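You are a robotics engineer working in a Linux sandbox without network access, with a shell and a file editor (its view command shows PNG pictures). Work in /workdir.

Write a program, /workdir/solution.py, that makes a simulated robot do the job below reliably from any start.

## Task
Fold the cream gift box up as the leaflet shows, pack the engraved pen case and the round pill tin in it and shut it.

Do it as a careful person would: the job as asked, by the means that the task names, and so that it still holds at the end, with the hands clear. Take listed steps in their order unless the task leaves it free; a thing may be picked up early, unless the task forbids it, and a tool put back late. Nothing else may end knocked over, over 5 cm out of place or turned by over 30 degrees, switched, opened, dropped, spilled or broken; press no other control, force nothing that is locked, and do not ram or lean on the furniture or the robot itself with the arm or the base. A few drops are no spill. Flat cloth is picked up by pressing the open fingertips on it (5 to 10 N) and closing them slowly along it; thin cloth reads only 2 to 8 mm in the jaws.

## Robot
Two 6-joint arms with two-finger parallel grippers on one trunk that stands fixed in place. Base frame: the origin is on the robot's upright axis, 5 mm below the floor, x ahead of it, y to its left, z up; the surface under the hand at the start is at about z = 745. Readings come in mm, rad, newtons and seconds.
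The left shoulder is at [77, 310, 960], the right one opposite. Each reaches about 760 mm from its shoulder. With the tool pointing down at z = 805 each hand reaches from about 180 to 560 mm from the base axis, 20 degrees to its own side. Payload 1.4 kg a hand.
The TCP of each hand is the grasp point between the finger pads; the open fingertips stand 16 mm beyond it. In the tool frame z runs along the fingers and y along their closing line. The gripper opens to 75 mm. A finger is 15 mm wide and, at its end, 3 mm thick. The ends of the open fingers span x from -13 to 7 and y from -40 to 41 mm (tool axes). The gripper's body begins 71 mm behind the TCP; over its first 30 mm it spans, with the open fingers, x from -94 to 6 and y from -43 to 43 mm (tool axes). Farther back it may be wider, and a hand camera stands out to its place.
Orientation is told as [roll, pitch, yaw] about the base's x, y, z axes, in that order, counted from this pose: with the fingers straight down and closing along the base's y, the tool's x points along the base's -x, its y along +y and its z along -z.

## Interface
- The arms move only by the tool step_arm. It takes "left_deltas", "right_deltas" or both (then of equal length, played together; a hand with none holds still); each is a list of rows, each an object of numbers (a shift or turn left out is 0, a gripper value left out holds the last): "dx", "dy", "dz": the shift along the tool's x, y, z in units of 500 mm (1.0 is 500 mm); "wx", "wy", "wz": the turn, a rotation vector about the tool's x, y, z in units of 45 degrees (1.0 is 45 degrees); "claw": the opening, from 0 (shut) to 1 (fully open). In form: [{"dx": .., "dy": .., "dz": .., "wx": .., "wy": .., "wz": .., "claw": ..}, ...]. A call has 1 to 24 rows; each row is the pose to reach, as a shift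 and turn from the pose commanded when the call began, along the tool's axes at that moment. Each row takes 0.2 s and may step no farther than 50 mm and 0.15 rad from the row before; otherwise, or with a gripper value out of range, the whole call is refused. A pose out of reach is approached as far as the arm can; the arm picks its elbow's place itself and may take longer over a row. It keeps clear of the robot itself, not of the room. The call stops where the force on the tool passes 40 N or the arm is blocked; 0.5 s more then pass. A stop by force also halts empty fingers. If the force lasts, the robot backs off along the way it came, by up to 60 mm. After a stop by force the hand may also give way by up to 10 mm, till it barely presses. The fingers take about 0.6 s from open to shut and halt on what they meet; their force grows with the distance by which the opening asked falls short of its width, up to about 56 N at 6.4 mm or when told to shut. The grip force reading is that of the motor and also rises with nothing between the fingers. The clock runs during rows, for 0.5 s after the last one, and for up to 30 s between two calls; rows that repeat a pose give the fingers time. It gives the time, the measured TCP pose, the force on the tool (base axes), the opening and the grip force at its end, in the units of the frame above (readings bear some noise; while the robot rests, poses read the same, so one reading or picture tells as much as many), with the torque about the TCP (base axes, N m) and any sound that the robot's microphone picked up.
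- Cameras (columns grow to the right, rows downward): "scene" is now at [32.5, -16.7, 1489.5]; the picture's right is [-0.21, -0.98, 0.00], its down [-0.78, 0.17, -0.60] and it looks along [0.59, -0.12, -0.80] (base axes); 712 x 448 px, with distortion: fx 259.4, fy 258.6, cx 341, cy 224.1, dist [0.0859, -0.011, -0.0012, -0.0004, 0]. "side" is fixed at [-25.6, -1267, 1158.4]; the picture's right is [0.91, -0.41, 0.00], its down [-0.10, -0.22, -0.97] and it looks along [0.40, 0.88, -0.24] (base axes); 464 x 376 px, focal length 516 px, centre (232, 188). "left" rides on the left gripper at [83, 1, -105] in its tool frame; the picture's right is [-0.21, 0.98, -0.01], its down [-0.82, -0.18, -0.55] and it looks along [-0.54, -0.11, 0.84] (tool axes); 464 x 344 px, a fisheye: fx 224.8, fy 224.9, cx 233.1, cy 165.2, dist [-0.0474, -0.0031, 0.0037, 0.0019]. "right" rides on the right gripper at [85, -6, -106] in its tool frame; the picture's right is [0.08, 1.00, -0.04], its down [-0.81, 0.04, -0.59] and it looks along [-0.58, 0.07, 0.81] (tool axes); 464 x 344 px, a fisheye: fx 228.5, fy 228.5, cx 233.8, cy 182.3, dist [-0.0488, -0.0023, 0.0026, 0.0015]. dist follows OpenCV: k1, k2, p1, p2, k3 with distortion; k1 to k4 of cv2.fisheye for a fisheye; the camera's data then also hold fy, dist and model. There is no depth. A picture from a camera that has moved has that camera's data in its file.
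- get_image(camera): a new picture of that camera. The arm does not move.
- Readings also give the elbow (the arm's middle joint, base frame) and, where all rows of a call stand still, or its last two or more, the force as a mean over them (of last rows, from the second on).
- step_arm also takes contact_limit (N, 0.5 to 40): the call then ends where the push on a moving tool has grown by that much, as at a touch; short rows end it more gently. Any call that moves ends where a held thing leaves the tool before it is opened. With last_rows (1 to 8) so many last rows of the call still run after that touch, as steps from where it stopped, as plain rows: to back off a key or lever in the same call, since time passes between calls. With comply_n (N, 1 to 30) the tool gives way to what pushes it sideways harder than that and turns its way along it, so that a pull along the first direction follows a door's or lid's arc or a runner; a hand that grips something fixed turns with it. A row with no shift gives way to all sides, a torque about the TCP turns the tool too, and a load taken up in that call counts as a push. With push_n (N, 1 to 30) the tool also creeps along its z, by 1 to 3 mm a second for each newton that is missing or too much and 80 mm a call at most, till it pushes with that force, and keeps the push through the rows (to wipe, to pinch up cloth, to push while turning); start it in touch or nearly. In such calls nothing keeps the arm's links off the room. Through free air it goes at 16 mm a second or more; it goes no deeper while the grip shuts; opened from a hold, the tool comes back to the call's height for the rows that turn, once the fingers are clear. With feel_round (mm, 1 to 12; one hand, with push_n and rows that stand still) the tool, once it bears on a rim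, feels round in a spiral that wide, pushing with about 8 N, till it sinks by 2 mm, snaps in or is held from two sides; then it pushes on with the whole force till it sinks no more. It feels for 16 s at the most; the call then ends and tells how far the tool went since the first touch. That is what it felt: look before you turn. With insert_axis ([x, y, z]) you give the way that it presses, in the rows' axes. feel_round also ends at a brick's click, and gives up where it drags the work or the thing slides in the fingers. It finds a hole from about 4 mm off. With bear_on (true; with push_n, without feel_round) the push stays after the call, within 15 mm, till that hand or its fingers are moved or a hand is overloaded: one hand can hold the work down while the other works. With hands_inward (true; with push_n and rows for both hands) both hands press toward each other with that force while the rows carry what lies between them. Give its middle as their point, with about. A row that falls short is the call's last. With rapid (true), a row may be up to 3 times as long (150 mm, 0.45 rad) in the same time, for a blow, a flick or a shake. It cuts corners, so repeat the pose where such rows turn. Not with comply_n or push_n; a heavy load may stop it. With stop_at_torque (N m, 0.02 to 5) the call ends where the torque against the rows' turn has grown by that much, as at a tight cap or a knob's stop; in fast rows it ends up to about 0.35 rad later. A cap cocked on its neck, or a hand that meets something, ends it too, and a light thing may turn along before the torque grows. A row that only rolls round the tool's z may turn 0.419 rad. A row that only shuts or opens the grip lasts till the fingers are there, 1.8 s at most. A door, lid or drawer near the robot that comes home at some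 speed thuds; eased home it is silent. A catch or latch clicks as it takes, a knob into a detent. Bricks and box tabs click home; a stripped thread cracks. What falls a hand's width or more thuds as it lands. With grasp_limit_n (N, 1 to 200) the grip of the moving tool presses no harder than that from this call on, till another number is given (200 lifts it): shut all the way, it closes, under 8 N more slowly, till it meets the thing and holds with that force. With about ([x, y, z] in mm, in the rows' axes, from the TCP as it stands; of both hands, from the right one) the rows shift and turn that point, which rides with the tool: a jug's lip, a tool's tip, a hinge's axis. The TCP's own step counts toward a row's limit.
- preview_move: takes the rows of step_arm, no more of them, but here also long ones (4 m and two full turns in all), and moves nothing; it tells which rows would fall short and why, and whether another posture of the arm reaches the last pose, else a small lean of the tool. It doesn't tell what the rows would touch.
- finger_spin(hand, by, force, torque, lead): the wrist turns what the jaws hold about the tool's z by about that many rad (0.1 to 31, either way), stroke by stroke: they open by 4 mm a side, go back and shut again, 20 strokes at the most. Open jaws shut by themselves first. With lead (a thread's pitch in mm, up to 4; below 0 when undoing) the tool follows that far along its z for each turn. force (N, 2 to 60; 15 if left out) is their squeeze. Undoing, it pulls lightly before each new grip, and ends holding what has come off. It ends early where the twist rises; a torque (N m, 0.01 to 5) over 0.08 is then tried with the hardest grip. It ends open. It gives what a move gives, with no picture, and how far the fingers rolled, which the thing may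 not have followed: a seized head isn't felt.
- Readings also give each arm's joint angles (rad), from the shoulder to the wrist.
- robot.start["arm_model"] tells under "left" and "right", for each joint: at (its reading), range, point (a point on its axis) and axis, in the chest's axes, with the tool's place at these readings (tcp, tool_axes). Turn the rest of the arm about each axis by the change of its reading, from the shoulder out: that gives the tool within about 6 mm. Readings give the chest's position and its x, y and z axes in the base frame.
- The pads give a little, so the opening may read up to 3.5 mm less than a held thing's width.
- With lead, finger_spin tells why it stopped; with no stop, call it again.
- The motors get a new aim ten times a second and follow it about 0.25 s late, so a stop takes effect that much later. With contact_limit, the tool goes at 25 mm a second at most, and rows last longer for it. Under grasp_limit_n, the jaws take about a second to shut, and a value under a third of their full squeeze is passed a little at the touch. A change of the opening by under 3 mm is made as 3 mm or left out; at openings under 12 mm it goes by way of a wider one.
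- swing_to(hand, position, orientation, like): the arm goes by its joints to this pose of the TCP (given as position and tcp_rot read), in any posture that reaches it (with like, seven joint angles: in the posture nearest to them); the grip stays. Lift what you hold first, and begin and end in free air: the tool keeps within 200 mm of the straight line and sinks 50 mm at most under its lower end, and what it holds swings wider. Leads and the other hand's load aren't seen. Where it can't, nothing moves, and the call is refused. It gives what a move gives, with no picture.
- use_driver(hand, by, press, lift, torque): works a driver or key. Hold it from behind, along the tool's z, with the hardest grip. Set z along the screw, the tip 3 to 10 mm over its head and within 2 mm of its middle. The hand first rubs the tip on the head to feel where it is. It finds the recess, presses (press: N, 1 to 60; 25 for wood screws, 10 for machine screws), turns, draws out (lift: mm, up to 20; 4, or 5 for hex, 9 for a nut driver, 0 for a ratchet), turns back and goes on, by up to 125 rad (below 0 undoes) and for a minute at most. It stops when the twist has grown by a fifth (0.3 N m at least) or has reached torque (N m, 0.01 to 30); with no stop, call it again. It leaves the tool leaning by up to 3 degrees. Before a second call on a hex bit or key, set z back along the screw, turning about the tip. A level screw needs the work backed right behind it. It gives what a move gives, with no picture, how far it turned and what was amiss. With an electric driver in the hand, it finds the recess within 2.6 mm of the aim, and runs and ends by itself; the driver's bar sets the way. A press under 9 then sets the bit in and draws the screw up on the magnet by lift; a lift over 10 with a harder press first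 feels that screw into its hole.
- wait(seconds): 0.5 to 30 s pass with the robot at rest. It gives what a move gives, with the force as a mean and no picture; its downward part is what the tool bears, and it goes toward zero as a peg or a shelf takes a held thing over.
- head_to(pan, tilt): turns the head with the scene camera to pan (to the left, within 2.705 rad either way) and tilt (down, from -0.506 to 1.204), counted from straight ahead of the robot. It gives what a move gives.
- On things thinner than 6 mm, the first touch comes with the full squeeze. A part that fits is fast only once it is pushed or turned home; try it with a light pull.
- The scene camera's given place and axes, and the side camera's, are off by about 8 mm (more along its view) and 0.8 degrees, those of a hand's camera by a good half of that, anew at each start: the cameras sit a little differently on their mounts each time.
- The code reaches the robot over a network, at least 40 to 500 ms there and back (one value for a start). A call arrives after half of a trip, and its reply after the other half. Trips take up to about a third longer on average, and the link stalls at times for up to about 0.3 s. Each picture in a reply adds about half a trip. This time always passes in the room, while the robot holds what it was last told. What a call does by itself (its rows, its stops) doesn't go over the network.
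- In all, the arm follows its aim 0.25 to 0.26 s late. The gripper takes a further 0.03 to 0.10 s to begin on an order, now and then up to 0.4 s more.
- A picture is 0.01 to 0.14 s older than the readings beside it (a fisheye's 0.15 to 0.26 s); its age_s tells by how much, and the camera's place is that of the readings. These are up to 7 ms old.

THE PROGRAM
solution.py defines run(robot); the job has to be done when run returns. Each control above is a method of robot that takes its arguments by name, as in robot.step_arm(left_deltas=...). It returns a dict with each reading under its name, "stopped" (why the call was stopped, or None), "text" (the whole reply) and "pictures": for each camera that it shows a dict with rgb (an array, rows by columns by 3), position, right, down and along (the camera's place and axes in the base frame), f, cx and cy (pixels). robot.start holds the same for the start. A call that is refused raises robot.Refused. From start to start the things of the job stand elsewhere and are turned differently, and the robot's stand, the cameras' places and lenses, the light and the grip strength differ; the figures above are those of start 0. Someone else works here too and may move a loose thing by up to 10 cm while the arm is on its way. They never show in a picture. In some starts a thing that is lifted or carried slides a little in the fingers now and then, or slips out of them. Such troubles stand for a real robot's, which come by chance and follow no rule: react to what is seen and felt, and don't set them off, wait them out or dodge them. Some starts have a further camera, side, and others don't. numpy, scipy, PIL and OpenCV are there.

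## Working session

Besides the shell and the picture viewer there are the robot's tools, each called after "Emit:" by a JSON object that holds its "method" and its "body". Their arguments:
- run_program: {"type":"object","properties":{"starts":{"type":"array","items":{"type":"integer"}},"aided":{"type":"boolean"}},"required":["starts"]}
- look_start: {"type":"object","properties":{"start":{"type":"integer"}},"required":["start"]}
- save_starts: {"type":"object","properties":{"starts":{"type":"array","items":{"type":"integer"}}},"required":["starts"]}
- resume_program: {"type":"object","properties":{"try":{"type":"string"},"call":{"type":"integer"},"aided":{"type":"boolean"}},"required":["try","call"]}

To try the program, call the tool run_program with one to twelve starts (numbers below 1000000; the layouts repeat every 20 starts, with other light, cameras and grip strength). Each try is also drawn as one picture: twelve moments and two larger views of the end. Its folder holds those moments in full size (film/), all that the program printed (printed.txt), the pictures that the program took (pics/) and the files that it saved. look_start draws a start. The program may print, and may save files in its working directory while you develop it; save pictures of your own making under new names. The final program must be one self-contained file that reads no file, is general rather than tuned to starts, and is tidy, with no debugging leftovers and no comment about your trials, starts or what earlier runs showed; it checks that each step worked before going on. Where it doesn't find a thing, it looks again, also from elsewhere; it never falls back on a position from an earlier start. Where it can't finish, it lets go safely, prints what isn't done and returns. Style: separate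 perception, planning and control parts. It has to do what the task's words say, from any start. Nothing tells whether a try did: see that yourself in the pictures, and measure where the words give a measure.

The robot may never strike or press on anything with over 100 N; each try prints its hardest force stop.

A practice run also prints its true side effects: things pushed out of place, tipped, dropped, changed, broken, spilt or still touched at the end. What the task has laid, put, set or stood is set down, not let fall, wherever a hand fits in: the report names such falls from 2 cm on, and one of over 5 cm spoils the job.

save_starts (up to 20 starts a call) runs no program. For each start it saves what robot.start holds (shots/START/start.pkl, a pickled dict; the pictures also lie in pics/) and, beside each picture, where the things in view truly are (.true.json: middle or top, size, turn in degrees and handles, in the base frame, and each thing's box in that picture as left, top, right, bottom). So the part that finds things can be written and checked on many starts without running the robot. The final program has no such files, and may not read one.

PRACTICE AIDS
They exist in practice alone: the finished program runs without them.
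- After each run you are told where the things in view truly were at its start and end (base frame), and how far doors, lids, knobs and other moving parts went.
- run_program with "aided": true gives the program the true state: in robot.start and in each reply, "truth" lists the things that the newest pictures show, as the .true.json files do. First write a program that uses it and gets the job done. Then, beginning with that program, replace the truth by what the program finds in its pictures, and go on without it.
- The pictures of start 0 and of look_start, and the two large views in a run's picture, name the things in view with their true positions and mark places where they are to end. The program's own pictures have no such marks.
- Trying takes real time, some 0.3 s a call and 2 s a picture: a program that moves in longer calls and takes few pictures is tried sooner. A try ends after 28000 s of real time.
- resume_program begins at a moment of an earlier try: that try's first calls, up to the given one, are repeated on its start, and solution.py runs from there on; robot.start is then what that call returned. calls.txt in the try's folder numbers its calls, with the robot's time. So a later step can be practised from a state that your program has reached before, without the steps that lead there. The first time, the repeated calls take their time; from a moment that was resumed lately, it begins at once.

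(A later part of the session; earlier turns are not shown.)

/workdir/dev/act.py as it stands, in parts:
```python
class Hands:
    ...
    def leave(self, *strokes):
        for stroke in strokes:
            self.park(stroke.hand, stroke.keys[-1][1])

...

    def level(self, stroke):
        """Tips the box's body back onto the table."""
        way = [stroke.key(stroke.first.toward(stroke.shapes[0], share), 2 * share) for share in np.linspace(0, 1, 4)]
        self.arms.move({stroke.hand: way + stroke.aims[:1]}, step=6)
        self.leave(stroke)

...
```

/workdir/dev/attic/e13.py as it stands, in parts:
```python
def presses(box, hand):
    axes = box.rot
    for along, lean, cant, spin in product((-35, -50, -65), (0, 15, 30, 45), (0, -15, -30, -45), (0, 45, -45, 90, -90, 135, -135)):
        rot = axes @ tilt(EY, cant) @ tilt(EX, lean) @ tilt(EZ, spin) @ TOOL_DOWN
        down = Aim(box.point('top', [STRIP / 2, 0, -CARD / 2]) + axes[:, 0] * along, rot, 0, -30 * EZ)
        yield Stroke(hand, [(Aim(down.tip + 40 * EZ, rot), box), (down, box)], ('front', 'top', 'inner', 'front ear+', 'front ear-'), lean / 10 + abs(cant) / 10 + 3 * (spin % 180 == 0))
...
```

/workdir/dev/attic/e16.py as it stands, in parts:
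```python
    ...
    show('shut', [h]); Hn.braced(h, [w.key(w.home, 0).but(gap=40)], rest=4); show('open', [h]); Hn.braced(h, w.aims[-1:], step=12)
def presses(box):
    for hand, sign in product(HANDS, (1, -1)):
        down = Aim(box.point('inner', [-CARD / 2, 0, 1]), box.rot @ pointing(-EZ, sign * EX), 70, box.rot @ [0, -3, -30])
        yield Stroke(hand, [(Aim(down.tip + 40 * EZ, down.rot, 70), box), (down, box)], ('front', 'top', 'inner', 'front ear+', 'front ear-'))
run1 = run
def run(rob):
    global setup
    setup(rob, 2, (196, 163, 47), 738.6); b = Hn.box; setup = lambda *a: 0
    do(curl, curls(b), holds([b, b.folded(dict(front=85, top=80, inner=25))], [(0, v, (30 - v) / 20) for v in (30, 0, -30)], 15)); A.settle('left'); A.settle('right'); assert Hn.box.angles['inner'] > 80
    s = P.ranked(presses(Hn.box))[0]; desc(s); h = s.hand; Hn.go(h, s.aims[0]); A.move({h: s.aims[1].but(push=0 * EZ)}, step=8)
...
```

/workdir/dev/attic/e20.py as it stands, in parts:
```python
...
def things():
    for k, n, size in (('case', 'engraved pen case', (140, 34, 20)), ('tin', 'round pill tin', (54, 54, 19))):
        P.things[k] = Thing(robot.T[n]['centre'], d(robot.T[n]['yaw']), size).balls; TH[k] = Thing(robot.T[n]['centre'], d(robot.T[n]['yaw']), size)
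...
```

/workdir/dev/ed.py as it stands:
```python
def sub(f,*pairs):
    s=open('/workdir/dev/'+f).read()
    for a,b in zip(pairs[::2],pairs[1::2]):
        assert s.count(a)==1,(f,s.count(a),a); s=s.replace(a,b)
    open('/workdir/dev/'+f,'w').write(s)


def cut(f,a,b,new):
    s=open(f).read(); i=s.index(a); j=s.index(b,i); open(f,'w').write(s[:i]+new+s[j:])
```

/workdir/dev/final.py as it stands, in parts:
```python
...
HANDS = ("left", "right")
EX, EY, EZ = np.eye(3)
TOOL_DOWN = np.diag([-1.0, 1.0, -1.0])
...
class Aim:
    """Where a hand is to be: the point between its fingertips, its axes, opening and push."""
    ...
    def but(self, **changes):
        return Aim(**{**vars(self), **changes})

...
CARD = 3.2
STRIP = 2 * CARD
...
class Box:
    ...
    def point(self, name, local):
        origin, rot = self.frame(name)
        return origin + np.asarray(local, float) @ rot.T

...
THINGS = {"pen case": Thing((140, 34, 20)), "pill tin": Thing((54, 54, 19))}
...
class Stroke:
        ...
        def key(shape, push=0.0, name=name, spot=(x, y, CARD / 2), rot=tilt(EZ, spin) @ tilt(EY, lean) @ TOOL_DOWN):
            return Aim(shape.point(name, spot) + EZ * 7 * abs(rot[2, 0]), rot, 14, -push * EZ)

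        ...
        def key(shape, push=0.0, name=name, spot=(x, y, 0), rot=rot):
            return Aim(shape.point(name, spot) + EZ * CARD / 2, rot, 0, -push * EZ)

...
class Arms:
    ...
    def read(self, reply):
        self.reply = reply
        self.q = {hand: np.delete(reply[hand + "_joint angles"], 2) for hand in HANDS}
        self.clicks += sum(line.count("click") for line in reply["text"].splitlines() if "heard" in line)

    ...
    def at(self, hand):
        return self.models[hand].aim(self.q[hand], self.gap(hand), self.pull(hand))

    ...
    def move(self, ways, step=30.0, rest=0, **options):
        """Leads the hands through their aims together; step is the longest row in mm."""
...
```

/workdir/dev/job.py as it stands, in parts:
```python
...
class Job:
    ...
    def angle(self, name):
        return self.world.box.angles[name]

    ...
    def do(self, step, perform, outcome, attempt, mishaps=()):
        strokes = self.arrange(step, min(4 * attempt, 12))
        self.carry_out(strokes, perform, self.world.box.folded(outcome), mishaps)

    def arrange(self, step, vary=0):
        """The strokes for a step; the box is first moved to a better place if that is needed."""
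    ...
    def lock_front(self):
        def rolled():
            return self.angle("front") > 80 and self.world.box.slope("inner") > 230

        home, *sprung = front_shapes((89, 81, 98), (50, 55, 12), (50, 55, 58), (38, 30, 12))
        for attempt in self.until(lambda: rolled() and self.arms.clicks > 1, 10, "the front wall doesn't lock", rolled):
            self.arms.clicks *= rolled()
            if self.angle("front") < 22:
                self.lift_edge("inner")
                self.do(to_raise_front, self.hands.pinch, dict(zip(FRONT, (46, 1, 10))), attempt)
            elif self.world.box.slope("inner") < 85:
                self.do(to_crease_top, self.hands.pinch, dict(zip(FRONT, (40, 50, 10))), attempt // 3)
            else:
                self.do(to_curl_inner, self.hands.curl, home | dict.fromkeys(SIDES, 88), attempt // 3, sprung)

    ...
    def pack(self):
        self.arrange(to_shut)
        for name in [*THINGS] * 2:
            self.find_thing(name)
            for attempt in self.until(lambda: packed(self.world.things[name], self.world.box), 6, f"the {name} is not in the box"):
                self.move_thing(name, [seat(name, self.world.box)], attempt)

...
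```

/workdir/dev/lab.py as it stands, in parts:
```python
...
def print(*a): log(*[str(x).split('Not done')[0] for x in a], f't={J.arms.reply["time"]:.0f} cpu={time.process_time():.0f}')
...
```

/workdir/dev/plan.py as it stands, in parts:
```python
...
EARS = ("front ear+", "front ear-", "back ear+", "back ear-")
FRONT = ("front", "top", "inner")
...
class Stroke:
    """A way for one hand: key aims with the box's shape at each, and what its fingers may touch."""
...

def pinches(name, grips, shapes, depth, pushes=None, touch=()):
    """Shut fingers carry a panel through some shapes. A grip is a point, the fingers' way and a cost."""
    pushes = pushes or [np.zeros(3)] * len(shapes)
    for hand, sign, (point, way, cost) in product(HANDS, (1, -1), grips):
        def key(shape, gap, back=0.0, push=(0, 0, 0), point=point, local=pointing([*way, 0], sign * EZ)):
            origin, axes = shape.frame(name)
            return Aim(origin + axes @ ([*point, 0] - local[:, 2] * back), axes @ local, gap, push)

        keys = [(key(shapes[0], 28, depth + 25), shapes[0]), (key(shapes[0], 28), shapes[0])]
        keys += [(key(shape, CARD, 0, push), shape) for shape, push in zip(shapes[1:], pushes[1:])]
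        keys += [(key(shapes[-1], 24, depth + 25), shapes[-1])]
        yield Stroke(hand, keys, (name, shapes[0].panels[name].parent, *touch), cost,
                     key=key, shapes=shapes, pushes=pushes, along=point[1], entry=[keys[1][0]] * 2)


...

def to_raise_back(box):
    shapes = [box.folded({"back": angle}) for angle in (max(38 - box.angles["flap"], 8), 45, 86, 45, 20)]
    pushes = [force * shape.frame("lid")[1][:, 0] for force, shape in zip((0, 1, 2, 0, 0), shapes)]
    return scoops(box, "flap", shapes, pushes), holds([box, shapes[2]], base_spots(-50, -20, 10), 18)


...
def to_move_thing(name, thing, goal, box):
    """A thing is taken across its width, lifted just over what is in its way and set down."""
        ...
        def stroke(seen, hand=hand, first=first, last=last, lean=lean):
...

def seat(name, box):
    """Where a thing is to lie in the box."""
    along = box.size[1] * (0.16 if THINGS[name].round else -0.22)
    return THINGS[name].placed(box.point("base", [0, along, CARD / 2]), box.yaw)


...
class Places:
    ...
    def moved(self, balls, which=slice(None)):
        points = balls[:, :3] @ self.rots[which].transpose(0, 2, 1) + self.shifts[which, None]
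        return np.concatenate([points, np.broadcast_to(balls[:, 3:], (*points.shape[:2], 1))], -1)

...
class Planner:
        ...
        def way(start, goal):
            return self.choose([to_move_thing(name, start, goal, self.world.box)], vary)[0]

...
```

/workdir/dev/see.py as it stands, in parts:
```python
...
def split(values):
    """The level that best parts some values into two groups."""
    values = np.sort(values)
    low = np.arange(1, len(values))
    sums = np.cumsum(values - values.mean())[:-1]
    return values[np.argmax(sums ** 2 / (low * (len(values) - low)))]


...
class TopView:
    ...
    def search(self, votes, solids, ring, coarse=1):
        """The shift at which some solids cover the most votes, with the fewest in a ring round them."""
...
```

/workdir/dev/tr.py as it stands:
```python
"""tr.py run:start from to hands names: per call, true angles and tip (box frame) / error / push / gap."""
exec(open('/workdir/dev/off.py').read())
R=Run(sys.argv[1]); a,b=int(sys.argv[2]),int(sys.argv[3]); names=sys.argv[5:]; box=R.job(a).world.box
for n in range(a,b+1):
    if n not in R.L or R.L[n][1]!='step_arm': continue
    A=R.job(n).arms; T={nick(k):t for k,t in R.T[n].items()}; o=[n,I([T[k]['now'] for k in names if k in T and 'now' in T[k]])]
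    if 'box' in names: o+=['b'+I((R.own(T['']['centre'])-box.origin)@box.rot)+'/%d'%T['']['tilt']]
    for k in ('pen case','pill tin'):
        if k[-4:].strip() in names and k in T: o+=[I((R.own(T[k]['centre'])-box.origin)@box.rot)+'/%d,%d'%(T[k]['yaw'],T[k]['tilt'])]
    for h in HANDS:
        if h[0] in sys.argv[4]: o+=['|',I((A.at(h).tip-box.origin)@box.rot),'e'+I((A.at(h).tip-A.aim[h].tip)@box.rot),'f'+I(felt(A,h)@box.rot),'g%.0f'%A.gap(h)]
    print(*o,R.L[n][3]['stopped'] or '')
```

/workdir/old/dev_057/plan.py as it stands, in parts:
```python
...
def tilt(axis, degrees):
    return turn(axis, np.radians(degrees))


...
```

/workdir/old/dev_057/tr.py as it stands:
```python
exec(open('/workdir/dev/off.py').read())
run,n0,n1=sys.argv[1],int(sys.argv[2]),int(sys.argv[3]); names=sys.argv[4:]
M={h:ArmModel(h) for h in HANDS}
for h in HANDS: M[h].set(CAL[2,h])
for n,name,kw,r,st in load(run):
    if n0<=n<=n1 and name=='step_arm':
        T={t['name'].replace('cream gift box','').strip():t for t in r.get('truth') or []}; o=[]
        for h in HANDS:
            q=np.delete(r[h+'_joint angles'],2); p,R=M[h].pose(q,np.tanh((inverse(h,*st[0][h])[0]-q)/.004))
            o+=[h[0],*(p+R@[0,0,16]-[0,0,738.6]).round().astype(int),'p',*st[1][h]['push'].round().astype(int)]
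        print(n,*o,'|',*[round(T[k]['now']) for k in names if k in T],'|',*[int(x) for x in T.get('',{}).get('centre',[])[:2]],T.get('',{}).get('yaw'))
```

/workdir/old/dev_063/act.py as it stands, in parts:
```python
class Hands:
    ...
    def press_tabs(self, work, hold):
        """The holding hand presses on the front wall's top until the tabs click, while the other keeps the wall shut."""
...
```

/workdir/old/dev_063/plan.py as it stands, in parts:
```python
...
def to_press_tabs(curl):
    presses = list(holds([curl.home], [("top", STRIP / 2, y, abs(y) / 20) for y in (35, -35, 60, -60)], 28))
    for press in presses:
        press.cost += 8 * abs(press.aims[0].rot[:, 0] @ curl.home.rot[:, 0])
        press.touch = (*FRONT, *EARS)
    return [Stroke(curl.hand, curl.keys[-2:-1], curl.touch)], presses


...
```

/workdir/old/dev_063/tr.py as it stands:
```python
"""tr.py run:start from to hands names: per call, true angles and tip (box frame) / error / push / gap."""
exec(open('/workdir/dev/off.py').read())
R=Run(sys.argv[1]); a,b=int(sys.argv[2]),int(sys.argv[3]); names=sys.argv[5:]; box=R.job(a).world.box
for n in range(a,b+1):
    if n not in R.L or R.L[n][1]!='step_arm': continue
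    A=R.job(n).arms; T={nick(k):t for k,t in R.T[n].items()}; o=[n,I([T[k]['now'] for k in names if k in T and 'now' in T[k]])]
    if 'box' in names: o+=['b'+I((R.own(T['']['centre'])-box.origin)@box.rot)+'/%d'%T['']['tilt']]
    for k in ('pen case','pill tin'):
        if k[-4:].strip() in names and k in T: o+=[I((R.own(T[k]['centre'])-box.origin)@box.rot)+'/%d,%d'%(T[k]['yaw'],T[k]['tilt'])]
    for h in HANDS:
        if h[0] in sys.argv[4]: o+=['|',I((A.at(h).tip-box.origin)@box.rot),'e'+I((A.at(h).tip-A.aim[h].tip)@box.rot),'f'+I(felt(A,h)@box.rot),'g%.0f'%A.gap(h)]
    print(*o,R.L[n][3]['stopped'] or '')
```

```bash
cd /workdir/dev && cat > odd <<'E'
# odd N: only the unusual lines of the last N runs
for r in $(bash /workdir/dev/last ${1:-1}); do echo "== $(basename $r)"; python - $r/out.txt <<'P'
import sys,re
L=[l for l in open(sys.argv[1]).read().split('\n') if l]; key=lambda l:l.split(' ')[0]; moves=0; lifts=0
for i,l in enumerate(L):
    l=re.sub(r'\[ ','[',re.sub(r'\.0?([], ])',r'\1',re.sub(' +',' ',l))).replace('stopped in row ','').replace(' hand)',')')
    if l.startswith('curl'): l=re.sub(r'STOP#\d+\(\d+ \(\w+\): the held thing ?\) ','',l)
    off=[abs(int(a)-int(b)) for k,a,b in re.findall(r'(\S+)=(-?\d+)(?:\^\d+)?~(-?\d+)',l) if k not in('top','inner')]
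    see=[max(abs(int(a)),abs(int(b))) for a,b in re.findall(r'see \S+ \[(-?\d+) (-?\d+)\]',l)] if 'poserr' in ''.join(L) or '^' in ''.join(L) else []
    again=l[0] not in '[-s' and key(l) in map(key,L[:i]+L[i+1:]) or l.startswith('shut') and 'see' not in l
    moves+=l[0]=='['; lifts+=l.startswith('lift')
    if i==0: print(re.sub(r'\.\d+','',l[10:]))
    elif i==len(L)-1: print(l,'moves',moves,'lifts',lifts)
    elif re.search(r'STOP|MOVED|misfit|poserr|NO|none|Error|File|drag',l) or max(off,default=0)>11 or max(see,default=0)>8 or again or l[0]=='[' and '<' in l: print(l)
P
done
E
bash odd 10
```

```text
== 071_start4
cal [208 185 53] [392 -83 740 ] 4 97548958998899777984788688797 #106 see case [1 -1] see tin [3 7] 
[rais:s+>340,-6,15] <pen case>375,-565> see case/r [1 -1] see case [2 -3] -> #194
see case [-0 4] see tin [1 5] shut r25/25 -> back=88 lid=94 flap=85^107 s+=91~97 poserr[-0.5 2.6] #700
The box is folded, packed and shut t=1611 cpu=86 moves 6 lifts 6
== 071_start10
cal [185 190 50] [330 65 735 ] -10 63596456696796867665955974855 #102 see case [1 3] see tin [0 2] 
The box is folded, packed and shut t=1534 cpu=78 moves 5 lifts 6
== 071_start11
cal [188 184 47] [426 -10 742] -28 89864667499864778579696678968 #104 see case [7 1] see tin [6 1] 
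lift:inner l16 -> inner=9^27 #315
lift:inner l10 -> inner=20^43 #332
lift:w+ r25 -> w+=0^11 #426
lift:w+ r25 -> w+=10^23 #445
see case [2 3] see tin [2 3] shut r25/25 -> back=88 lid=95 flap=85^96 s+=92~97 poserr[0.8 2.5] #685
-> poserr[0.7 3.3] #696
The box is folded, packed and shut t=1600 cpu=81 moves 4 lifts 8
== 071_start12
cal [184 183 46] [359 47 735] -28 75487896996677467556586767787 #105 see case [6 -3] see tin [-1 6] 
curl_inner l18/19 -> front=90 top=70^98~84 inner=108~96 s+=88 s-=88~82 #394
curl_inner l21/19 (heard: click, click #414) -> top=80 inner=99^109 #422
The box is folded, packed and shut t=1670 cpu=78 moves 1 lifts 6
== 071_start13
cal [180 165 53] [387 43 740] -19 99589588889776668997976757877 #106 see case [4 -3] see tin [-2 2] 
The box is folded, packed and shut t=1519 cpu=70 moves 2 lifts 6
== 071_start14
cal [207 191 48] [338 -70 741] -7 65556885689988989879878597999 #106 see case [4 -7] see tin [-4 6] 
[rais:s+>drag289,-23,16] <pen case>340,-565> see case/r [2 -3] see case [5 -4] -> #142
curl_inner l22/21 -> front=90 top=79 inner=100^110 s+=89 s-=89 #477
curl_inner l21/22 (heard: click, click #497) -> #505
see case [1 4] see tin [3 5] shut r21/22 -> back=88 lid=94~12 flap=85^105~62 #776
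The box is folded, packed and shut t=1835 cpu=95 moves 9 lifts 6
== 071_start15
cal [206 190 51] [436 -14 744] -15 98785897788677677598967687689 #103 see case [-3 2] see tin [2 -3] 
The box is folded, packed and shut t=1562 cpu=75 moves 5 lifts 6
== 071_start16
cal [192 171 50] [332 30 746] 34 85678766989869878779787786877 #107 see case [3 -2] see tin [2 3] 
rais:s- l25/16 -> s-=87^148~83 fe-=-15^0~0 be-=-15^0~0 #218
see case [-2 2] see tin [-0 3] shut r25/25 -> back=88 lid=95 flap=85^100 s-=90 poserr[1 2.5] #630
-> poserr[1 2.8] #641
The box is folded, packed and shut t=1682 cpu=74 moves 2 lifts 6
== 071_start18
cal [202 162 53] [363 117 739] -11 88978875689677999889478998894 #106 see case [-2 -2] see tin [0 1] 
[lift:w->373,52,7] <pen case>375,-425> see case/r [-2 -2] see case [-3 -1] -> #469
-> front=90~84 back=88~94 lid=95~90 flap=85~95 poserr[-0.1 -4.5] #692
The box is folded, packed and shut t=1708 cpu=79 moves 5 lifts 6
== 071_start19
cal [194 166 52] [304 -66 746] -9 67595858699756894858798899986 #107 see case [-2 -0] see tin [1 2] 
[turn:be->386,126,-11] <pill tin>270,390> see tin/l [3 2] see tin [3 2] -> #309
-> poserr[2.5 -1 ] #321
turn:be- l6/25 -> be-=90^157 poserr[2.4 -0.8] #343
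curl_inner l21/14 -> front=90 top=70^98~80 inner=109~96 s+=88 s-=88 #443
curl_inner l17/12 -> top=80 inner=99^110~96 #479
curl_inner l11/10 (heard: click, click #492) STOP#505(the inner wall doesn't roll over) -> be+=85~90 poserr[2.5 -0.9] at 383,103,-10 #517
[lift:w->421,222,-17] -> poserr[2.5 -1 ] #561
lift:w- r7 -> w-=15^35 poserr[3.3 -1.1] #580
lift:flap r25 -> flap=13^32 poserr[3.2 -0.5] #597
[fold:w+>464,300,-35] -> poserr[3.8 0.1] #647
fold:w+ r16/17 -> w+=98^172 poserr[4 0.1] #672
[fold:w->450,261,-6] -> poserr[4.1 0.6] #683
fold:w- r25/17 -> back=27 w-=98^172 poserr[3.9 0.8] #709
fold:flap r25/17 -> flap=57^104~64 poserr[4.2 0.6] #731
shut r25/22 see case [0 -2] Stopped because the pen case is out of reach t=1627 cpu=80 moves 8 lifts 6
```

```bash
cd /workdir/dev && python tr.py 071:12 369 386 l front top inner s+ s- | cut -c1-75; python tr.py 071:14 452 469 l front top inner s+ s-| cut -c1-75;  python tr.py 071:19 454 471 l front top inner s+ s-| cut -c1-75; python tr.py 071:19 488 493 l front top inner s+ s-| cut -c1-75; grep -h "^curl" ../runs/071*/out.txt | cut -c1-150
```

```text
369 91,94,22,90,90 | 0,73,27 e0,0,1 f0,-4,-6 g40 
370 91,98,38,90,90 | 0,79,22 e0,1,5 f1,-4,-9 g31 stopped in row 4 (left han
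371 91,98,50,90,90 | 0,82,18 e0,2,4 f1,-4,-8 g26 stopped in row 8 (left han
372 90,98,51,90,90 | -1,78,15 e-1,-1,1 f1,-4,-8 g27 
373 90,97,59,90,90 | 1,82,15 e1,-2,2 f0,0,-2 g22 
374 89,88,74,89,89 | 0,82,16 e0,-6,3 f1,1,-2 g18 
375 89,87,76,89,89 | 1,82,16 e1,-6,3 f1,1,-2 g18 
376 89,85,78,89,89 | 1,82,16 e1,-6,3 f1,1,-2 g18 
377 89,82,84,89,89 | 0,87,15 e0,-2,2 f0,8,-5 g16 
378 89,82,84,88,89 | -1,88,14 e-1,-4,0 f0,8,-7 g19 
379 89,82,84,88,89 | 0,86,13 e0,-7,0 f0,4,-6 g18 
380 89,82,84,88,89 | 1,85,13 e1,2,-1 f0,0,0 g19 
381 89,72,102,88,88 | 0,85,14 e0,-2,0 f0,0,0 g13 
382 90,70,110,88,88 | 0,88,14 e0,-1,0 f0,0,0 g8 
383 90,70,110,88,88 | 0,88,14 e0,-1,0 f0,0,0 g8 
384 90,70,110,88,88 | 0,90,13 e0,2,0 f0,7,-4 g8 
385 90,70,109,88,88 | -1,95,10 e-1,2,-4 f-1,7,-4 g19 
386 90,70,109,88,88 | 0,93,10 e0,0,-3 f-1,3,-4 g19 
452 91,73,31,90,92 | -3,76,33 e-3,-2,11 f2,-10,-35 g41 
453 91,51,64,90,92 | -2,75,29 e-2,-3,7 f1,-8,-31 g42 
454 91,39,83,91,92 | -3,77,26 e-3,-3,7 f2,-8,-31 g37 
455 91,35,94,91,92 | -3,79,25 e-3,-3,8 f2,-8,-30 g35 
456 88,77,86,88,88 | 0,88,18 e0,1,5 f1,-1,-4 g20 stopped in row 12 (left ha
457 90,72,99,88,88 | 1,90,17 e1,-1,4 f1,0,-4 g14 
458 90,70,110,88,88 | 2,92,18 e2,-1,5 f1,0,-4 g9 
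459 90,70,110,88,88 | 2,92,18 e2,-1,5 f1,0,-4 g9 
460 90,71,110,88,88 | 1,94,17 e1,2,4 f1,6,-7 g9 
461 90,70,109,88,88 | 0,99,12 e0,2,-1 f-1,7,-5 g19 
462 90,70,109,88,88 | 0,97,12 e0,0,-2 f-1,3,-4 g19 
463 90,70,109,88,88 | -1,88,11 e-1,0,-2 f0,0,0 g18 
464 90,70,109,88,88 | -1,92,14 e-1,1,0 f0,0,1 g12 
465 90,71,109,88,88 | -2,92,13 e-2,0,0 f0,0,1 g8 
466 90,71,109,88,88 | -2,93,13 e-2,0,0 f0,0,1 g8 
467 90,71,109,88,88 | -2,95,13 e-2,2,-1 f0,7,-2 g8 
468 90,78,103,89,89 | -3,100,11 e-3,3,-3 f0,7,-5 g19 
469 90,78,102,89,89 | -2,98,10 e-2,2,-3 f-1,3,-4 g19 
454 90,70,108,88,88 | -1,63,50 e-1,2,-1 f0,-1,-1 g50 
455 90,70,108,88,88 | -3,63,35 e-3,1,-4 f0,-1,1 g50 
456 90,70,108,88,88 | -2,66,20 e-2,1,-3 f0,-1,0 g43 
457 90,70,108,88,88 | -2,71,12 e-2,1,-3 f0,-1,0 g31 
458 90,70,108,88,88 | 1,78,11 e1,3,-2 f0,0,0 g20 
459 90,70,107,88,88 | 1,81,11 e1,2,-3 f0,0,0 g12 
460 90,70,110,88,88 | 1,82,11 e1,2,-3 f0,0,0 g8 
461 90,70,110,88,88 | 1,82,11 e1,2,-3 f0,0,0 g8 
462 90,70,110,88,88 | 1,84,11 e1,4,-3 f0,6,-2 g8 
463 90,76,104,89,89 | 1,89,9 e1,5,-4 f-1,6,-3 g19 
464 90,78,103,89,89 | -3,88,7 e-3,4,-7 f-1,2,-1 g19 
465 90,78,101,89,89 | -3,78,11 e-3,2,-3 f0,0,1 g18 
466 90,78,101,89,89 | -3,80,10 e-3,1,-4 f0,0,0 g12 
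467 90,78,102,89,89 | -3,82,10 e-3,2,-4 f0,0,0 g8 
468 90,78,102,89,89 | -3,82,10 e-3,2,-4 f0,0,0 g8 
469 90,78,102,89,89 | -2,84,11 e-2,4,-3 f0,6,-2 g8 
470 90,80,101,89,89 | -2,89,9 e-2,5,-5 f-1,6,-4 g19 
471 90,80,101,89,89 | -4,87,7 e-4,3,-7 f-1,3,-2 g19 
488 90,80,99,90,89 | 0,80,51 e0,-2,-2 f0,0,0 g57 
489 90,80,99,90,89 | 0,72,60 e0,-2,1 f0,0,0 g49 
490 90,80,99,90,89 | 0,63,55 e0,1,-2 f0,-1,0 g52 
491 90,80,99,90,89 | -1,64,58 e-1,-1,-1 f0,-2,0 g52 
492 90,80,99,89,89 | -1,63,58 e-1,-3,-1 f0,-4,-1 g52 
493 90,80,99,89,89 | -1,63,59 e-1,-3,0 f0,-5,-2 g52 
curl_inner l14/16 STOP#402(stopped in row 3 (left hand): the held thing ) (heard: click, click #413) -> front=90 top=80^98 inner=99^108 s+=89 s-=89 #4
curl_inner l14/14 STOP#391(stopped in row 4 (left hand): the held thing ) (heard: click, click #399) -> front=90 top=80^98 inner=99^110 s+=89 s-=89 #4
curl_inner l18/19 STOP#370(stopped in row 4 (left hand): the held thing ) STOP#371(stopped in row 8 (left hand): the held thing ) -> front=90 top=70^9
curl_inner l21/19 STOP#410(stopped in row 3 (left hand): the held thing ) (heard: click, click #414) -> top=80 inner=99^109 #422
curl_inner l12/9 STOP#392(stopped in row 3 (left hand): the held thing ) STOP#393(stopped in row 8 (left hand): the held thing ) (heard: click, click 
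curl_inner l22/21 STOP#456(stopped in row 12 (left hand): the held thing) -> front=90 top=79 inner=100^110 s+=89 s-=89 #477
curl_inner l21/22 (heard: click, click #497) -> #505
curl_inner l23/17 STOP#403(stopped in row 2 (left hand): the held thing ) (heard: click, click #413) -> front=90 top=80^98 inner=99^110 s+=89 s-=89~85
curl_inner l19/18 STOP#379(stopped in row 3 (left hand): the held thing ) STOP#380(stopped in row 9 (left hand): the held thing ) STOP#381(stopped in 
curl_inner l14/14 STOP#418(stopped in row 4 (left hand): the held thing ) STOP#419(stopped in row 8 (left hand): the held thing ) (heard: click, click
curl_inner l21/14 STOP#420(stopped in row 3 (left hand): the held thing ) STOP#421(stopped in row 8 (left hand): the held thing ) -> front=90 top=70^9
curl_inner l17/12 -> top=80 inner=99^110~96 #479
curl_inner l11/10 (heard: click, click #492) STOP#505(the inner wall doesn't roll over) -> be+=85~90 poserr[ 2.5 -0.9] at 383,103,-10 #517
curl_inner l13/13 STOP#410(stopped in row 2 (left hand): the held thing ) (heard: click, click #416) -> front=90 top=81^98 inner=98^109 s+=89 s-=89 #4
```

```bash
cd /workdir/dev && sed -n '/^class Places/,/def balls/p' plan.py; sed -n '/def off_box/,/def spare_spots/p' plan.py
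```

```text
class Places:
    """Many places (x, y, yaw) for the box, to which whatever goes with it can be moved at once."""

    def __init__(self, box, places):
        self.box, self.places = box, places
        self.rots = Rot.from_rotvec(np.outer(places[:, 2] - box.yaw, EZ)).as_matrix()
        self.shifts = np.column_stack([places[:, :2], np.full(len(places), box.origin[2])]) - self.rots @ box.origin

    def moved(self, balls, which=slice(None)):
        points = balls[:, :3] @ self.rots[which].transpose(0, 2, 1) + self.shifts[which, None]
        return np.concatenate([points, np.broadcast_to(balls[:, 3:], (*points.shape[:2], 1))], -1)

    def box_at(self, index):
        return self.box.placed([*self.places[index, :2], self.box.origin[2]], self.places[index, 2])


def leeway(q, spare):
    """How far joint angles are from the ends of the arm's reach, roughly in mm."""
    return np.minimum((np.minimum(q - JOINT_RANGE[:, 0], JOINT_RANGE[:, 1] - q).min(-1) - 0.03) * 200, (spare - 3) * 1.5)


class Planner:
    """Picks the ways that keep the arms within their ranges and clear of everything."""

    DECK_EDGE, DECK_MIDDLE, DECK_HALF = 170.0, 822.0, 33.0

    def __init__(self, models, world):
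        self.models, self.world = models, world
        self.chance = np.random.default_rng(0)

    def balls(self, hand, q, gap):
    def off_box(balls, box, touch=()):
        p, r = balls[:, :3], balls[:, 3]
        slack = np.where(np.arange(len(r)) < FINGERS, 10.0, 0.0) - r
        gaps = box.distances(p) + slack
        gaps[[name in touch for name in box.panels], :FINGERS] = ENOUGH
        return min(gaps.min(), (p[:, 2] - box.origin[2] + slack)[r > 4].min() * 1.5)

    def rate(self, stroke, floor=0.0):
        """Notes a stroke's smallest margin, unless that is under the floor."""
        hand, postures, swept = stroke.hand, [], []
        margin = ENOUGH if stroke.footprint is None else min(self.off_edge(stroke.footprint), ENOUGH)
        for aim in stroke.aims:
            q, spare = self.models[hand].joints(aim)
            postures.append([q, q + levers(hand, q, TIP) @ aim.push / JOINT_STIFFNESS] if aim.push.any() else [q])
            margin = min(margin, leeway(np.array(postures[-1]), spare).min())
            if margin < floor:
                return False
        for (aim, box), posture in zip(stroke.keys, postures):
            balls = [arm_balls(hand, posture[0], aim)] + [self.balls(hand, q, aim.gap) for q in posture[1:]]
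            margin = min(margin, self.off_furniture(balls[0]), self.off_furniture(balls[-1]) + 5,
                         self.off_things(balls[0], stroke.touch), self.off_box(balls[0], box, stroke.touch),
                         self.on_table(balls[0]) if aim.push.any() else ENOUGH)
            if margin < floor:
                return False
            swept += [b[b[:, 3] > 4] for b in balls]
        stroke.margin, stroke.balls = margin, np.vstack(swept)
        return True

    def ranked(self, strokes, count):
        best = []
        for stroke in sorted(strokes, key=lambda s: s.cost):
            floor = best[-1].margin - best[-1].cost + stroke.cost if len(best) == count else 0.0
            if floor >= ENOUGH:
                break
            if self.rate(stroke, max(floor, 0.0)):
                best = sorted(best + [stroke], key=lambda s: s.cost - s.margin)[:count]
        return best

    def choose(self, choices, vary=0.0):
        """The best stroke for each hand that a step takes, and their margin. With vary, chance has a say."""
        works, *helps = [list(strokes) for strokes in choices]
        for stroke in works:
            stroke.cost += self.chance.uniform(0, vary)
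        works = self.ranked(works, 20 if helps else 1)
        if not works or not helps:
            return works, works[0].margin if works else -1
        best, score = ([], -1), -np.inf
        for work, hold in product(works, self.ranked(helps[0], 50)):
            margin, cost = min(work.margin, hold.margin), work.cost + hold.cost
            if work.hand != hold.hand and margin - cost > score:
                cost += max(abs(np.cross(aim.tip - hold.aims[1].tip, aim.push)[2]) for aim in work.aims) / 50
                margin = min(margin, apart(work.balls, hold.balls) - 12) if margin - cost > score else 0
                if margin > 0 and margin - cost > score:
                    best, score = ([work, hold], margin), margin - cost
        return best

    def screen(self, strokes, places):
        """A quick guess at how good each hand's best stroke would be with the box at each of the places."""
        best = {hand: np.full(len(places.places), -np.inf) for hand in HANDS}
        for stroke in sorted(strokes, key=lambda s: s.cost):
            shapes = [hand_balls(aim) for aim in stroke.aims]
            own = min(self.off_box(balls, box, stroke.touch) for balls, (_, box) in zip(shapes, stroke.keys))
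            floor = np.maximum(best[stroke.hand] + stroke.cost, 0)
            margin = np.full(len(floor), min(own, ENOUGH))
            if stroke.footprint is not None:
                margin = np.minimum(margin, self.off_edge(places.moved(stroke.footprint)))
            for aim in stroke.aims:
                live = np.flatnonzero(margin > floor)
                pose = places.rots[live] @ aim.pos + places.shifts[live], places.rots[live] @ aim.rot
                margin[live] = np.minimum(margin[live], leeway(*self.models[stroke.hand].rough_joints(*pose)))
            for aim, balls in zip(stroke.aims, shapes):
                live = np.flatnonzero(margin > floor)
                moved = places.moved(balls, live)
                margin[live] = np.minimum(margin[live], np.minimum(self.off_furniture(moved), self.on_table(moved) if aim.push.any() else ENOUGH))
            best[stroke.hand] = np.where(margin > floor, margin - stroke.cost, best[stroke.hand])
        return np.array([best[hand] for hand in HANDS])

    def stands(self, places):
        """How far the box, at each place, is from the furniture and from tipping off the table."""
        box = places.box
        feet = [[*box.origin + box.rot @ [x * box.size[0], y * box.size[1], 0], 0] for x in (0.3, -0.3) for y in (0.5, -0.8)]
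        return np.minimum(self.off_furniture(places.moved(box.balls)), self.off_edge(places.moved(np.array(feet))))

    def better_places(self, step):
        """Places for the box at which a step looks possible, the most promising first."""
        box = self.world.box
        square = np.pi * np.round(box.yaw / np.pi)
        home = np.array([375, 60 * np.cos(square), square])
        places = home + self.chance.normal(size=(2500, 3)) * [55, 110, 0.4]
        places = Places(box, np.vstack([home, places[self.stands(Places(box, places)) > 6][:1200]]))
        scores = [self.screen(strokes, places) for strokes in step(box)]
        score = np.minimum(scores[0], scores[-1][::-1] + 5).max(0) if len(scores) > 1 else scores[0].max(0)
        for centre in (home, [*box.origin[:2], box.yaw]):
            score -= np.linalg.norm((places.places - centre) * [1, 0.6, 200], axis=1) / 40
        for thing in self.world.things.values():
            score -= 8 * (apart(places.moved(box.balls), thing.balls) < 30)
        while np.isfinite(score).any():
            best = score.argmax()
            yield places.box_at(best)
            score -= 6 * np.exp(-(((places.places - places.places[best]) / [25, 70, 0.2]) ** 2).sum(1))
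            score[best] = -np.inf

    def sweep(self, goal):
        """What the box passes through on its way to a goal, or None if furniture is in that way."""
        box = self.world.box
        way = Places(box, np.linspace([*box.origin[:2], box.yaw], [*goal.origin[:2], goal.yaw], 9))
        gaps = self.stands(way)
        return way.moved(box.balls)[1:].reshape(-1, 4) if gaps.min() >= min(gaps[0] - 1, 0) else None

    def rearrangement(self, step, wanted):
        """Where the box has to go for a step, how it gets there, and the space that the things have to leave."""
        box, bare, best = self.world.box, Planner(self.models, self.world.without_things()), None
        transport = to_carry if max(box.angles[name] for name in SIDES) > 55 else to_drag
        for count, goal in enumerate(islice(self.better_places(step), 20)):
            swept = self.sweep(goal)
            strokes, margin = bare.choose(step(goal)) if swept is not None else ([], -1)
            for stop in (goal, box.toward(goal, 0.5)) if margin > wanted else ():
                moves = bare.choose(transport(stop, box))[0]
                taken = np.vstack([swept] + [stroke.balls for stroke in strokes + moves])
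                if moves and all(self.spare_spots(name, taken) for name, thing in self.world.things.items() if in_the_way(thing, box, taken)):
                    wanted, best = margin, (stop, transport, taken)
                    break
            if best and wanted > 12 - count:
                break
        return best

    def thing_move(self, name, goals, vary):
        """A stroke to the first goal within reach, or else to a place from which a goal is within reach."""
        def way(start, goal):
            return self.choose([to_move_thing(name, start, goal, self.world.box)], vary)[0]

        def targets():
            yield from goals[::len(goals) // 15 + 1]
            yield from (stop for stop in self.spare_spots(name, self.world.box.balls) if goals and way(stop, goals[0]))

        for target in targets():
            strokes = way(self.world.things[name], target)
            if strokes:
                return strokes[0]
        raise Failed(f"the {name} is out of reach")

    def lookouts(self):
        """Aims from which the hands' cameras overlook the table."""
        for y, hand in product((400, 150), HANDS):
            aim = Aim([340, y if hand == "left" else -y, self.world.box.origin[2] + 200], tilt(EY, -30) @ TOOL_DOWN)
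            if self.rate(Stroke(hand, [(aim, self.world.box)])):
                yield hand, aim

    def side_view(self, hand):
        """An aim from which a hand's camera looks aslant at the box."""
        box, strokes = self.world.box, []
        for bearing, lean, distance in product((90, 70, 110, 50), (15, 5), (380, 340)):
            rot = tilt(EZ, -bearing if hand == "left" else bearing) @ tilt(EY, -lean) @ TOOL_DOWN
            tip = box.origin + EZ * box.size[2] + rot @ (TIP - EYE - distance * unit([-0.56, 0, 0.83]))
            strokes.append(Stroke(hand, [(Aim(tip, rot), box)], cost=abs(bearing - 90) / 10 - lean / 5))
        return next((stroke.aims[0] for stroke in sorted(strokes, key=lambda s: s.cost) if self.rate(stroke, 15)), None)

    def spare_spots(self, name, taken):
```

```bash
cd /workdir/dev && python - <<'E'
from ed import sub, cut
sub('plan.py','''def pinches(name, grips''','''def presses(box):
    """Both fingertips, set across the front wall's top, press the tabs home."""
    for hand, spin, lean in product(HANDS, (90, -90), (0, 15, -15, 30, -30)):
        top = Aim(box.point("top", [STRIP / 2, 0, -CARD / 2]), box.rot @ tilt(EZ, spin) @ tilt(EY, lean) @ TOOL_DOWN, 60)
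        aims = top.moved(35 * EZ), top, top.but(push=-20 * EZ)
        yield Stroke(hand, [(aim, box) for aim in aims], (*FRONT, *EARS), abs(lean) / 2)


def pinches(name, grips''',
'''def to_raise_back(box):''','''def to_press_tabs(box):
    return [presses(box)]


def to_raise_back(box):''',
'''def seat(name, box):''','''def to_put_in(name, thing, box):
    """The part of packing that depends on the box's place: the hand on the thing's side reaches in."""
    hand, goal = "left" if thing.centre[1] > 0 else "right", seat(name, box)
    return [[stroke for stroke in to_move_thing(name, goal, goal, box) if stroke.hand == hand]]


def seat(name, box):''')
sub('act.py','''    def level(self''','''    def press_tabs(self, stroke):
        """Presses on the front wall's top until its tabs click, unless the wall gives way."""
        arms, hand, (above, top, _) = self.arms, stroke.hand, stroke.aims
        arms.move({hand: top}, step=8)
        for force in (6, 12, 18, 24, 30):
            arms.move({hand: top.but(push=-force * EZ)}, rest=3)
            if arms.clicks > 1 or arms.at(hand).tip[2] < top.tip[2] - 9:
                break
        arms.move({hand: [top, above]}, step=10)
        self.leave(stroke)

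    def level(self''')
sub('job.py','''            self.arms.clicks *= rolled()
            if self.angle("front") < 22:''','''            self.arms.clicks *= rolled()
            if rolled() and attempt % 3 < 2:
                self.do(to_press_tabs, self.hands.press_tabs, home, attempt // 3, sprung)
            elif self.angle("front") < 22:''',
'''        self.arrange(to_shut)
''','''        for step in [partial(to_put_in, name, self.world.things[name]) for name in THINGS] + [to_shut]:
            self.arrange(step)
''')
E
cat res; grep -n "curl_inner\|fold:flap" ../runs/071_start1[249]/out.txt | grep -o "^[^ ]*\|#[0-9]*$" | tr '\n' ' '; bash res 071:12:394 071:14:477 071:19:443 071:19:731
```

```text
#!/bin/bash
# res run:start:n … : builds solution.py for resume_program at these calls (TWEAK=file adds a file)
cd /workdir/dev; bash mk; python - "$@" <<'P'
exec(open('/workdir/dev/off.py').read()); o=[]
for a in sys.argv[1:]:
    r,n=a.rsplit(':',1); R=Run(r); n=int(n); assert n in R.S, sorted(R.S); R.S[n]['pal']=R.pal()
    o.append(([*R.last[n]['chest position'],R.last[n]['time']/20],zlib.compress(pickle.dumps(R.S[n])),list(R.T[n].values()),n))
open('/tmp/resume.py','w').write(f'\nRESUMES={o!r}\n')
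P
bash mk lab.py /tmp/resume.py $TWEAK
../runs/071_start12/out.txt:14:curl_inner #394 ../runs/071_start12/out.txt:15:curl_inner #422 ../runs/071_start12/out.txt:22:fold:flap #582 ../runs/071_start14/out.txt:19:curl_inner #477 ../runs/071_start14/out.txt:20:curl_inner #505 ../runs/071_start14/out.txt:31:fold:flap #712 ../runs/071_start19/out.txt:17:curl_inner #443 ../runs/071_start19/out.txt:18:curl_inner #479 ../runs/071_start19/out.txt:19:curl_inner #517 ../runs/071_start19/out.txt:31:fold:flap #731 
```

Emit:
{"method": "resume_program", "body": {"try": "071_start19", "call": 731, "aided": true}}

```text
start 19: the program ran to its end; ended at 1840 s after 99 calls; force stops 0; side effects: none; picture: runs/072_start19/film.png
truly, at the start (base frame, mm): cream gift box middle [307.0, -66.0, 751.0], turned 171.0 degrees; engraved pen case middle [408.0, -514.0, 760.0], turned -177.0 degrees; cream gift box inside top [307.0, -67.0, 753.0], turned 171.0 degrees; round pill tin middle [299.0, 316.0, 759.0], turned 135.0 degrees; cream gift box front wall middle [323.0, 43.0, 751.0], turned to -0.0 degrees (shut 90.0, open 0.0); cream gift box wall top middle [328.0, 72.0, 751.0], turned to -0.0 degrees (shut 90.0, open 0.0); cream gift box right front ear middle [201.0, 61.0, 751.0], turned to -0.0 degrees (shut 90.0, open 0.0); cream gift box inner wall middle [332.0, 101.0, 751.0], turned to -0.0 degrees (shut 90.0, open 0.0); cream gift box right side middle [184.0, -47.0, 751.0], turned to 0.0 degrees (shut 90.0, open 0.0); cream gift box left front ear middle [445.0, 24.0, 751.0], turned to -0.0 degrees (shut 90.0, open 0.0); cream gift box left side middle [429.0, -84.0, 751.0], turned to 0.0 degrees (shut 90.0, open 0.0); cream gift box lid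 flap middle [260.0, -376.0, 751.0], turned to 0.0 degrees (shut 90.0, open 0.0); cream gift box back wall middle [290.0, -174.0, 751.0], turned to -0.0 degrees (shut 90.0, open 0.0); cream gift box right back ear middle [168.0, -155.0, 751.0], turned to 0.0 degrees (shut 90.0, open 0.0); cream gift box left back ear middle [413.0, -192.0, 751.0], turned to 0.0 degrees (shut 90.0, open 0.0); cream gift box lid middle [275.0, -277.0, 751.0], turned to 0.0 degrees (shut 90.0, open 0.0)
truly, at the end (base frame, mm): cream gift box middle [371.0, 76.0, 751.0], turned 176.0 degrees; engraved pen case middle [366.0, 37.0, 763.0], turned 176.0 degrees; cream gift box inside top [371.0, 74.0, 753.0], turned 176.0 degrees; round pill tin middle [371.0, 104.0, 762.0], turned 131.0 degrees; cream gift box leaflet middle [600.0, -234.0, 882.0], turned -92.0 degrees; cream gift box wall top middle [376.0, 156.0, 804.0], turned to 80.0 degrees (shut 90.0, open 0.0); cream gift box front wall middle [376.0, 159.0, 777.0], turned to 89.6 degrees (shut 90.0, open 0.0); cream gift box inner wall middle [376.0, 152.0, 779.0], turned to 99.1 degrees (shut 90.0, open 0.0); cream gift box left front ear middle [443.0, 151.0, 776.0], turned to 89.6 degrees (shut 90.0, open 0.0); cream gift box lid flap middle [376.0, 147.0, 775.0], turned to 85.2 degrees (shut 90.0, open 0.0)
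truly, parts that move: cream gift box front wall turns from 90 (shut) to 0 (open) degrees: -0 at the start, -0.9 to 90.7 on the way, 89.6 at the end; cream gift box wall top turns from 90 (shut) to 0 (open) degrees: -0 at the start, -0.3 to 98 on the way, 80 at the end; cream gift box right front ear turns from 90 (shut) to 0 (open) degrees: -0 at the start, -18.9 to 156.4 on the way, 89.6 at the end; cream gift box inner wall turns from 90 (shut) to 0 (open) degrees: -0 at the start, -0 to 110.7 on the way, 99.1 at the end; cream gift box right side turns from 90 (shut) to 0 (open) degrees: 0 at the start, 0 to 144.3 on the way, 89.7 at the end; cream gift box left front ear turns from 90 (shut) to 0 (open) degrees: -0 at the start, -10.7 to 157.2 on the way, 89.6 at the end; cream gift box left side turns from 90 (shut) to 0 (open) degrees: 0 at the start, 0 to 139.7 on the way, 91.4 at the end; cream gift box lid flap turns from 90 (shut) to 0 (open) degrees: 0 at the start, 0 to 114.7 on the way, 85.2 at the end
```

Emit:
{"method": "resume_program", "body": {"try": "071_start19", "call": 443, "aided": true}}

```text
start 19: the program ran to its end; ended at 1389 s after 195 calls; force stops 0; side effects: none; picture: runs/073_start19/film.png
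truly, at the start (base frame, mm): cream gift box middle [307.0, -66.0, 751.0], turned 171.0 degrees; engraved pen case middle [408.0, -514.0, 760.0], turned -177.0 degrees; cream gift box inside top [307.0, -67.0, 753.0], turned 171.0 degrees; round pill tin middle [299.0, 316.0, 759.0], turned 135.0 degrees; cream gift box front wall middle [323.0, 43.0, 751.0], turned to -0.0 degrees (shut 90.0, open 0.0); cream gift box wall top middle [328.0, 72.0, 751.0], turned to -0.0 degrees (shut 90.0, open 0.0); cream gift box right front ear middle [201.0, 61.0, 751.0], turned to -0.0 degrees (shut 90.0, open 0.0); cream gift box inner wall middle [332.0, 101.0, 751.0], turned to -0.0 degrees (shut 90.0, open 0.0); cream gift box right side middle [184.0, -47.0, 751.0], turned to 0.0 degrees (shut 90.0, open 0.0); cream gift box left front ear middle [445.0, 24.0, 751.0], turned to -0.0 degrees (shut 90.0, open 0.0); cream gift box left side middle [429.0, -84.0, 751.0], turned to 0.0 degrees (shut 90.0, open 0.0); cream gift box lid flap middle [260.0, -376.0, 751.0], turned to 0.0 degrees (shut 90.0, open 0.0); cream gift box back wall middle [290.0, -174.0, 751.0], turned to -0.0 degrees (shut 90.0, open 0.0); cream gift box right back ear middle [168.0, -155.0, 751.0], turned to 0.0 degrees (shut 90.0, open 0.0); cream gift box left back ear middle [413.0, -192.0, 751.0], turned to 0.0 degrees (shut 90.0, open 0.0); cream gift box lid middle [275.0, -277.0, 751.0], turned to 0.0 degrees (shut 90.0, open 0.0)
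truly, at the end (base frame, mm): cream gift box middle [449.0, 330.0, 751.0], turned 165.0 degrees; engraved pen case middle [408.0, -514.0, 760.0], turned -177.0 degrees; cream gift box inside top [449.0, 328.0, 753.0], turned 165.0 degrees; round pill tin middle [266.0, 391.0, 759.0], turned 134.0 degrees; cream gift box wall top middle [470.0, 407.0, 804.0], turned to 80.6 degrees (shut 90.0, open 0.0); cream gift box right front ear middle [403.0, 425.0, 778.0], turned to 89.6 degrees (shut 90.0, open 0.0); cream gift box right side middle [354.0, 355.0, 777.0], turned to 88.7 degrees (shut 90.0, open 0.0); cream gift box inner wall middle [469.0, 404.0, 779.0], turned to 98.5 degrees (shut 90.0, open 0.0); cream gift box front wall middle [470.0, 410.0, 777.0], turned to 89.5 degrees (shut 90.0, open 0.0); cream gift box right back ear middle [362.0, 269.0, 778.0], turned to 88.9 degrees (shut 90.0, open 0.0); cream gift box left front ear middle [535.0, 390.0, 776.0], turned to 89.6 degrees (shut 90.0, open 0.0); cream gift box leaflet middle [600.0, -234.0, 882.0], turned -92.0 degrees; cream gift box left side middle [543.0, 305.0, 777.0], turned to 91.4 degrees (shut 90.0, open 0.0); cream gift box left back ear middle [494.0, 233.0, 777.0], turned to 85.1 degrees (shut 90.0, open 0.0); cream gift box back wall middle [421.0, 223.0, 751.0], turned to -0.1 degrees (shut 90.0, open 0.0)
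truly, parts that move: cream gift box front wall turns from 90 (shut) to 0 (open) degrees: -0 at the start, -0.9 to 90.7 on the way, 89.5 at the end; cream gift box wall top turns from 90 (shut) to 0 (open) degrees: -0 at the start, -0.3 to 98 on the way, 80.6 at the end; cream gift box right front ear turns from 90 (shut) to 0 (open) degrees: -0 at the start, -18.9 to 156.4 on the way, 89.6 at the end; cream gift box inner wall turns from 90 (shut) to 0 (open) degrees: -0 at the start, -0 to 110.7 on the way, 98.5 at the end; cream gift box right side turns from 90 (shut) to 0 (open) degrees: 0 at the start, 0 to 144.3 on the way, 88.7 at the end; cream gift box left front ear turns from 90 (shut) to 0 (open) degrees: -0 at the start, -10.7 to 157.2 on the way, 89.6 at the end; cream gift box left side turns from 90 (shut) to 0 (open) degrees: 0 at the start, 0 to 139.7 on the way, 91.4 at the end; cream gift box lid flap turns from 90 (shut) to 0 (open) degrees: 0 at the start, 0 to 35.8 on the way, 15.4 at the end
```

```bash
cd /workdir/dev && bash out 2
```

```text
== 072_start19
>403,97,-29#744 put_:pen case r23 put_:pill tin l25 [shut>374,68,-4] -> poserr[2.8 -0.6] #757
shut r25/25 see case [0 -2] <pen case>368,36> see case/r [0 -2] see case [0 2] -> poserr[2.8 -0.3] #773
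see tin [3 2] <pill tin>372,100> see tin/l [3 -0] see tin [2 1] -> poserr[2.8 -0.1] #789
see case [0 2] see tin [2 1] shut r25/25 -> back=88 lid=95 flap=85^115 #819
-> flap=85~95 s+=91~99 #830
The box is folded, packed and shut t=1840 cpu=21
== 073_start19
 l25 -> #456
press_tabs l25 -> #468
curl_inner l11/10 STOP#494(the inner wall doesn't roll over) -> front=52^91~49 top=50^70~57 inner=59^108~49 s+=82 fe+=86^98 be+=85~90 at 384,107,-10 #506
curl_inner l21/14 STOP#523(3 (left): the held thing ) -> front=90 top=79 inner=100^109 s+=89~92 fe+=90^114 poserr[2.3 -1.3] #545
press_tabs l25 (heard: click, click #549) -> poserr[2.3 -1.3] #553
>361,104,-14#566 l:w+ [lift:w->457,332,-16] -> poserr[4 -0.9] #597
lift:w- l25 -> w-=17^38 poserr[4.1 -1 ] #616
lift:flap l25 -> flap=15^36 poserr[4.2 -0.9] #634
[raise_back>none] Stopped because there is no room for the hands t=1389 cpu=27
```

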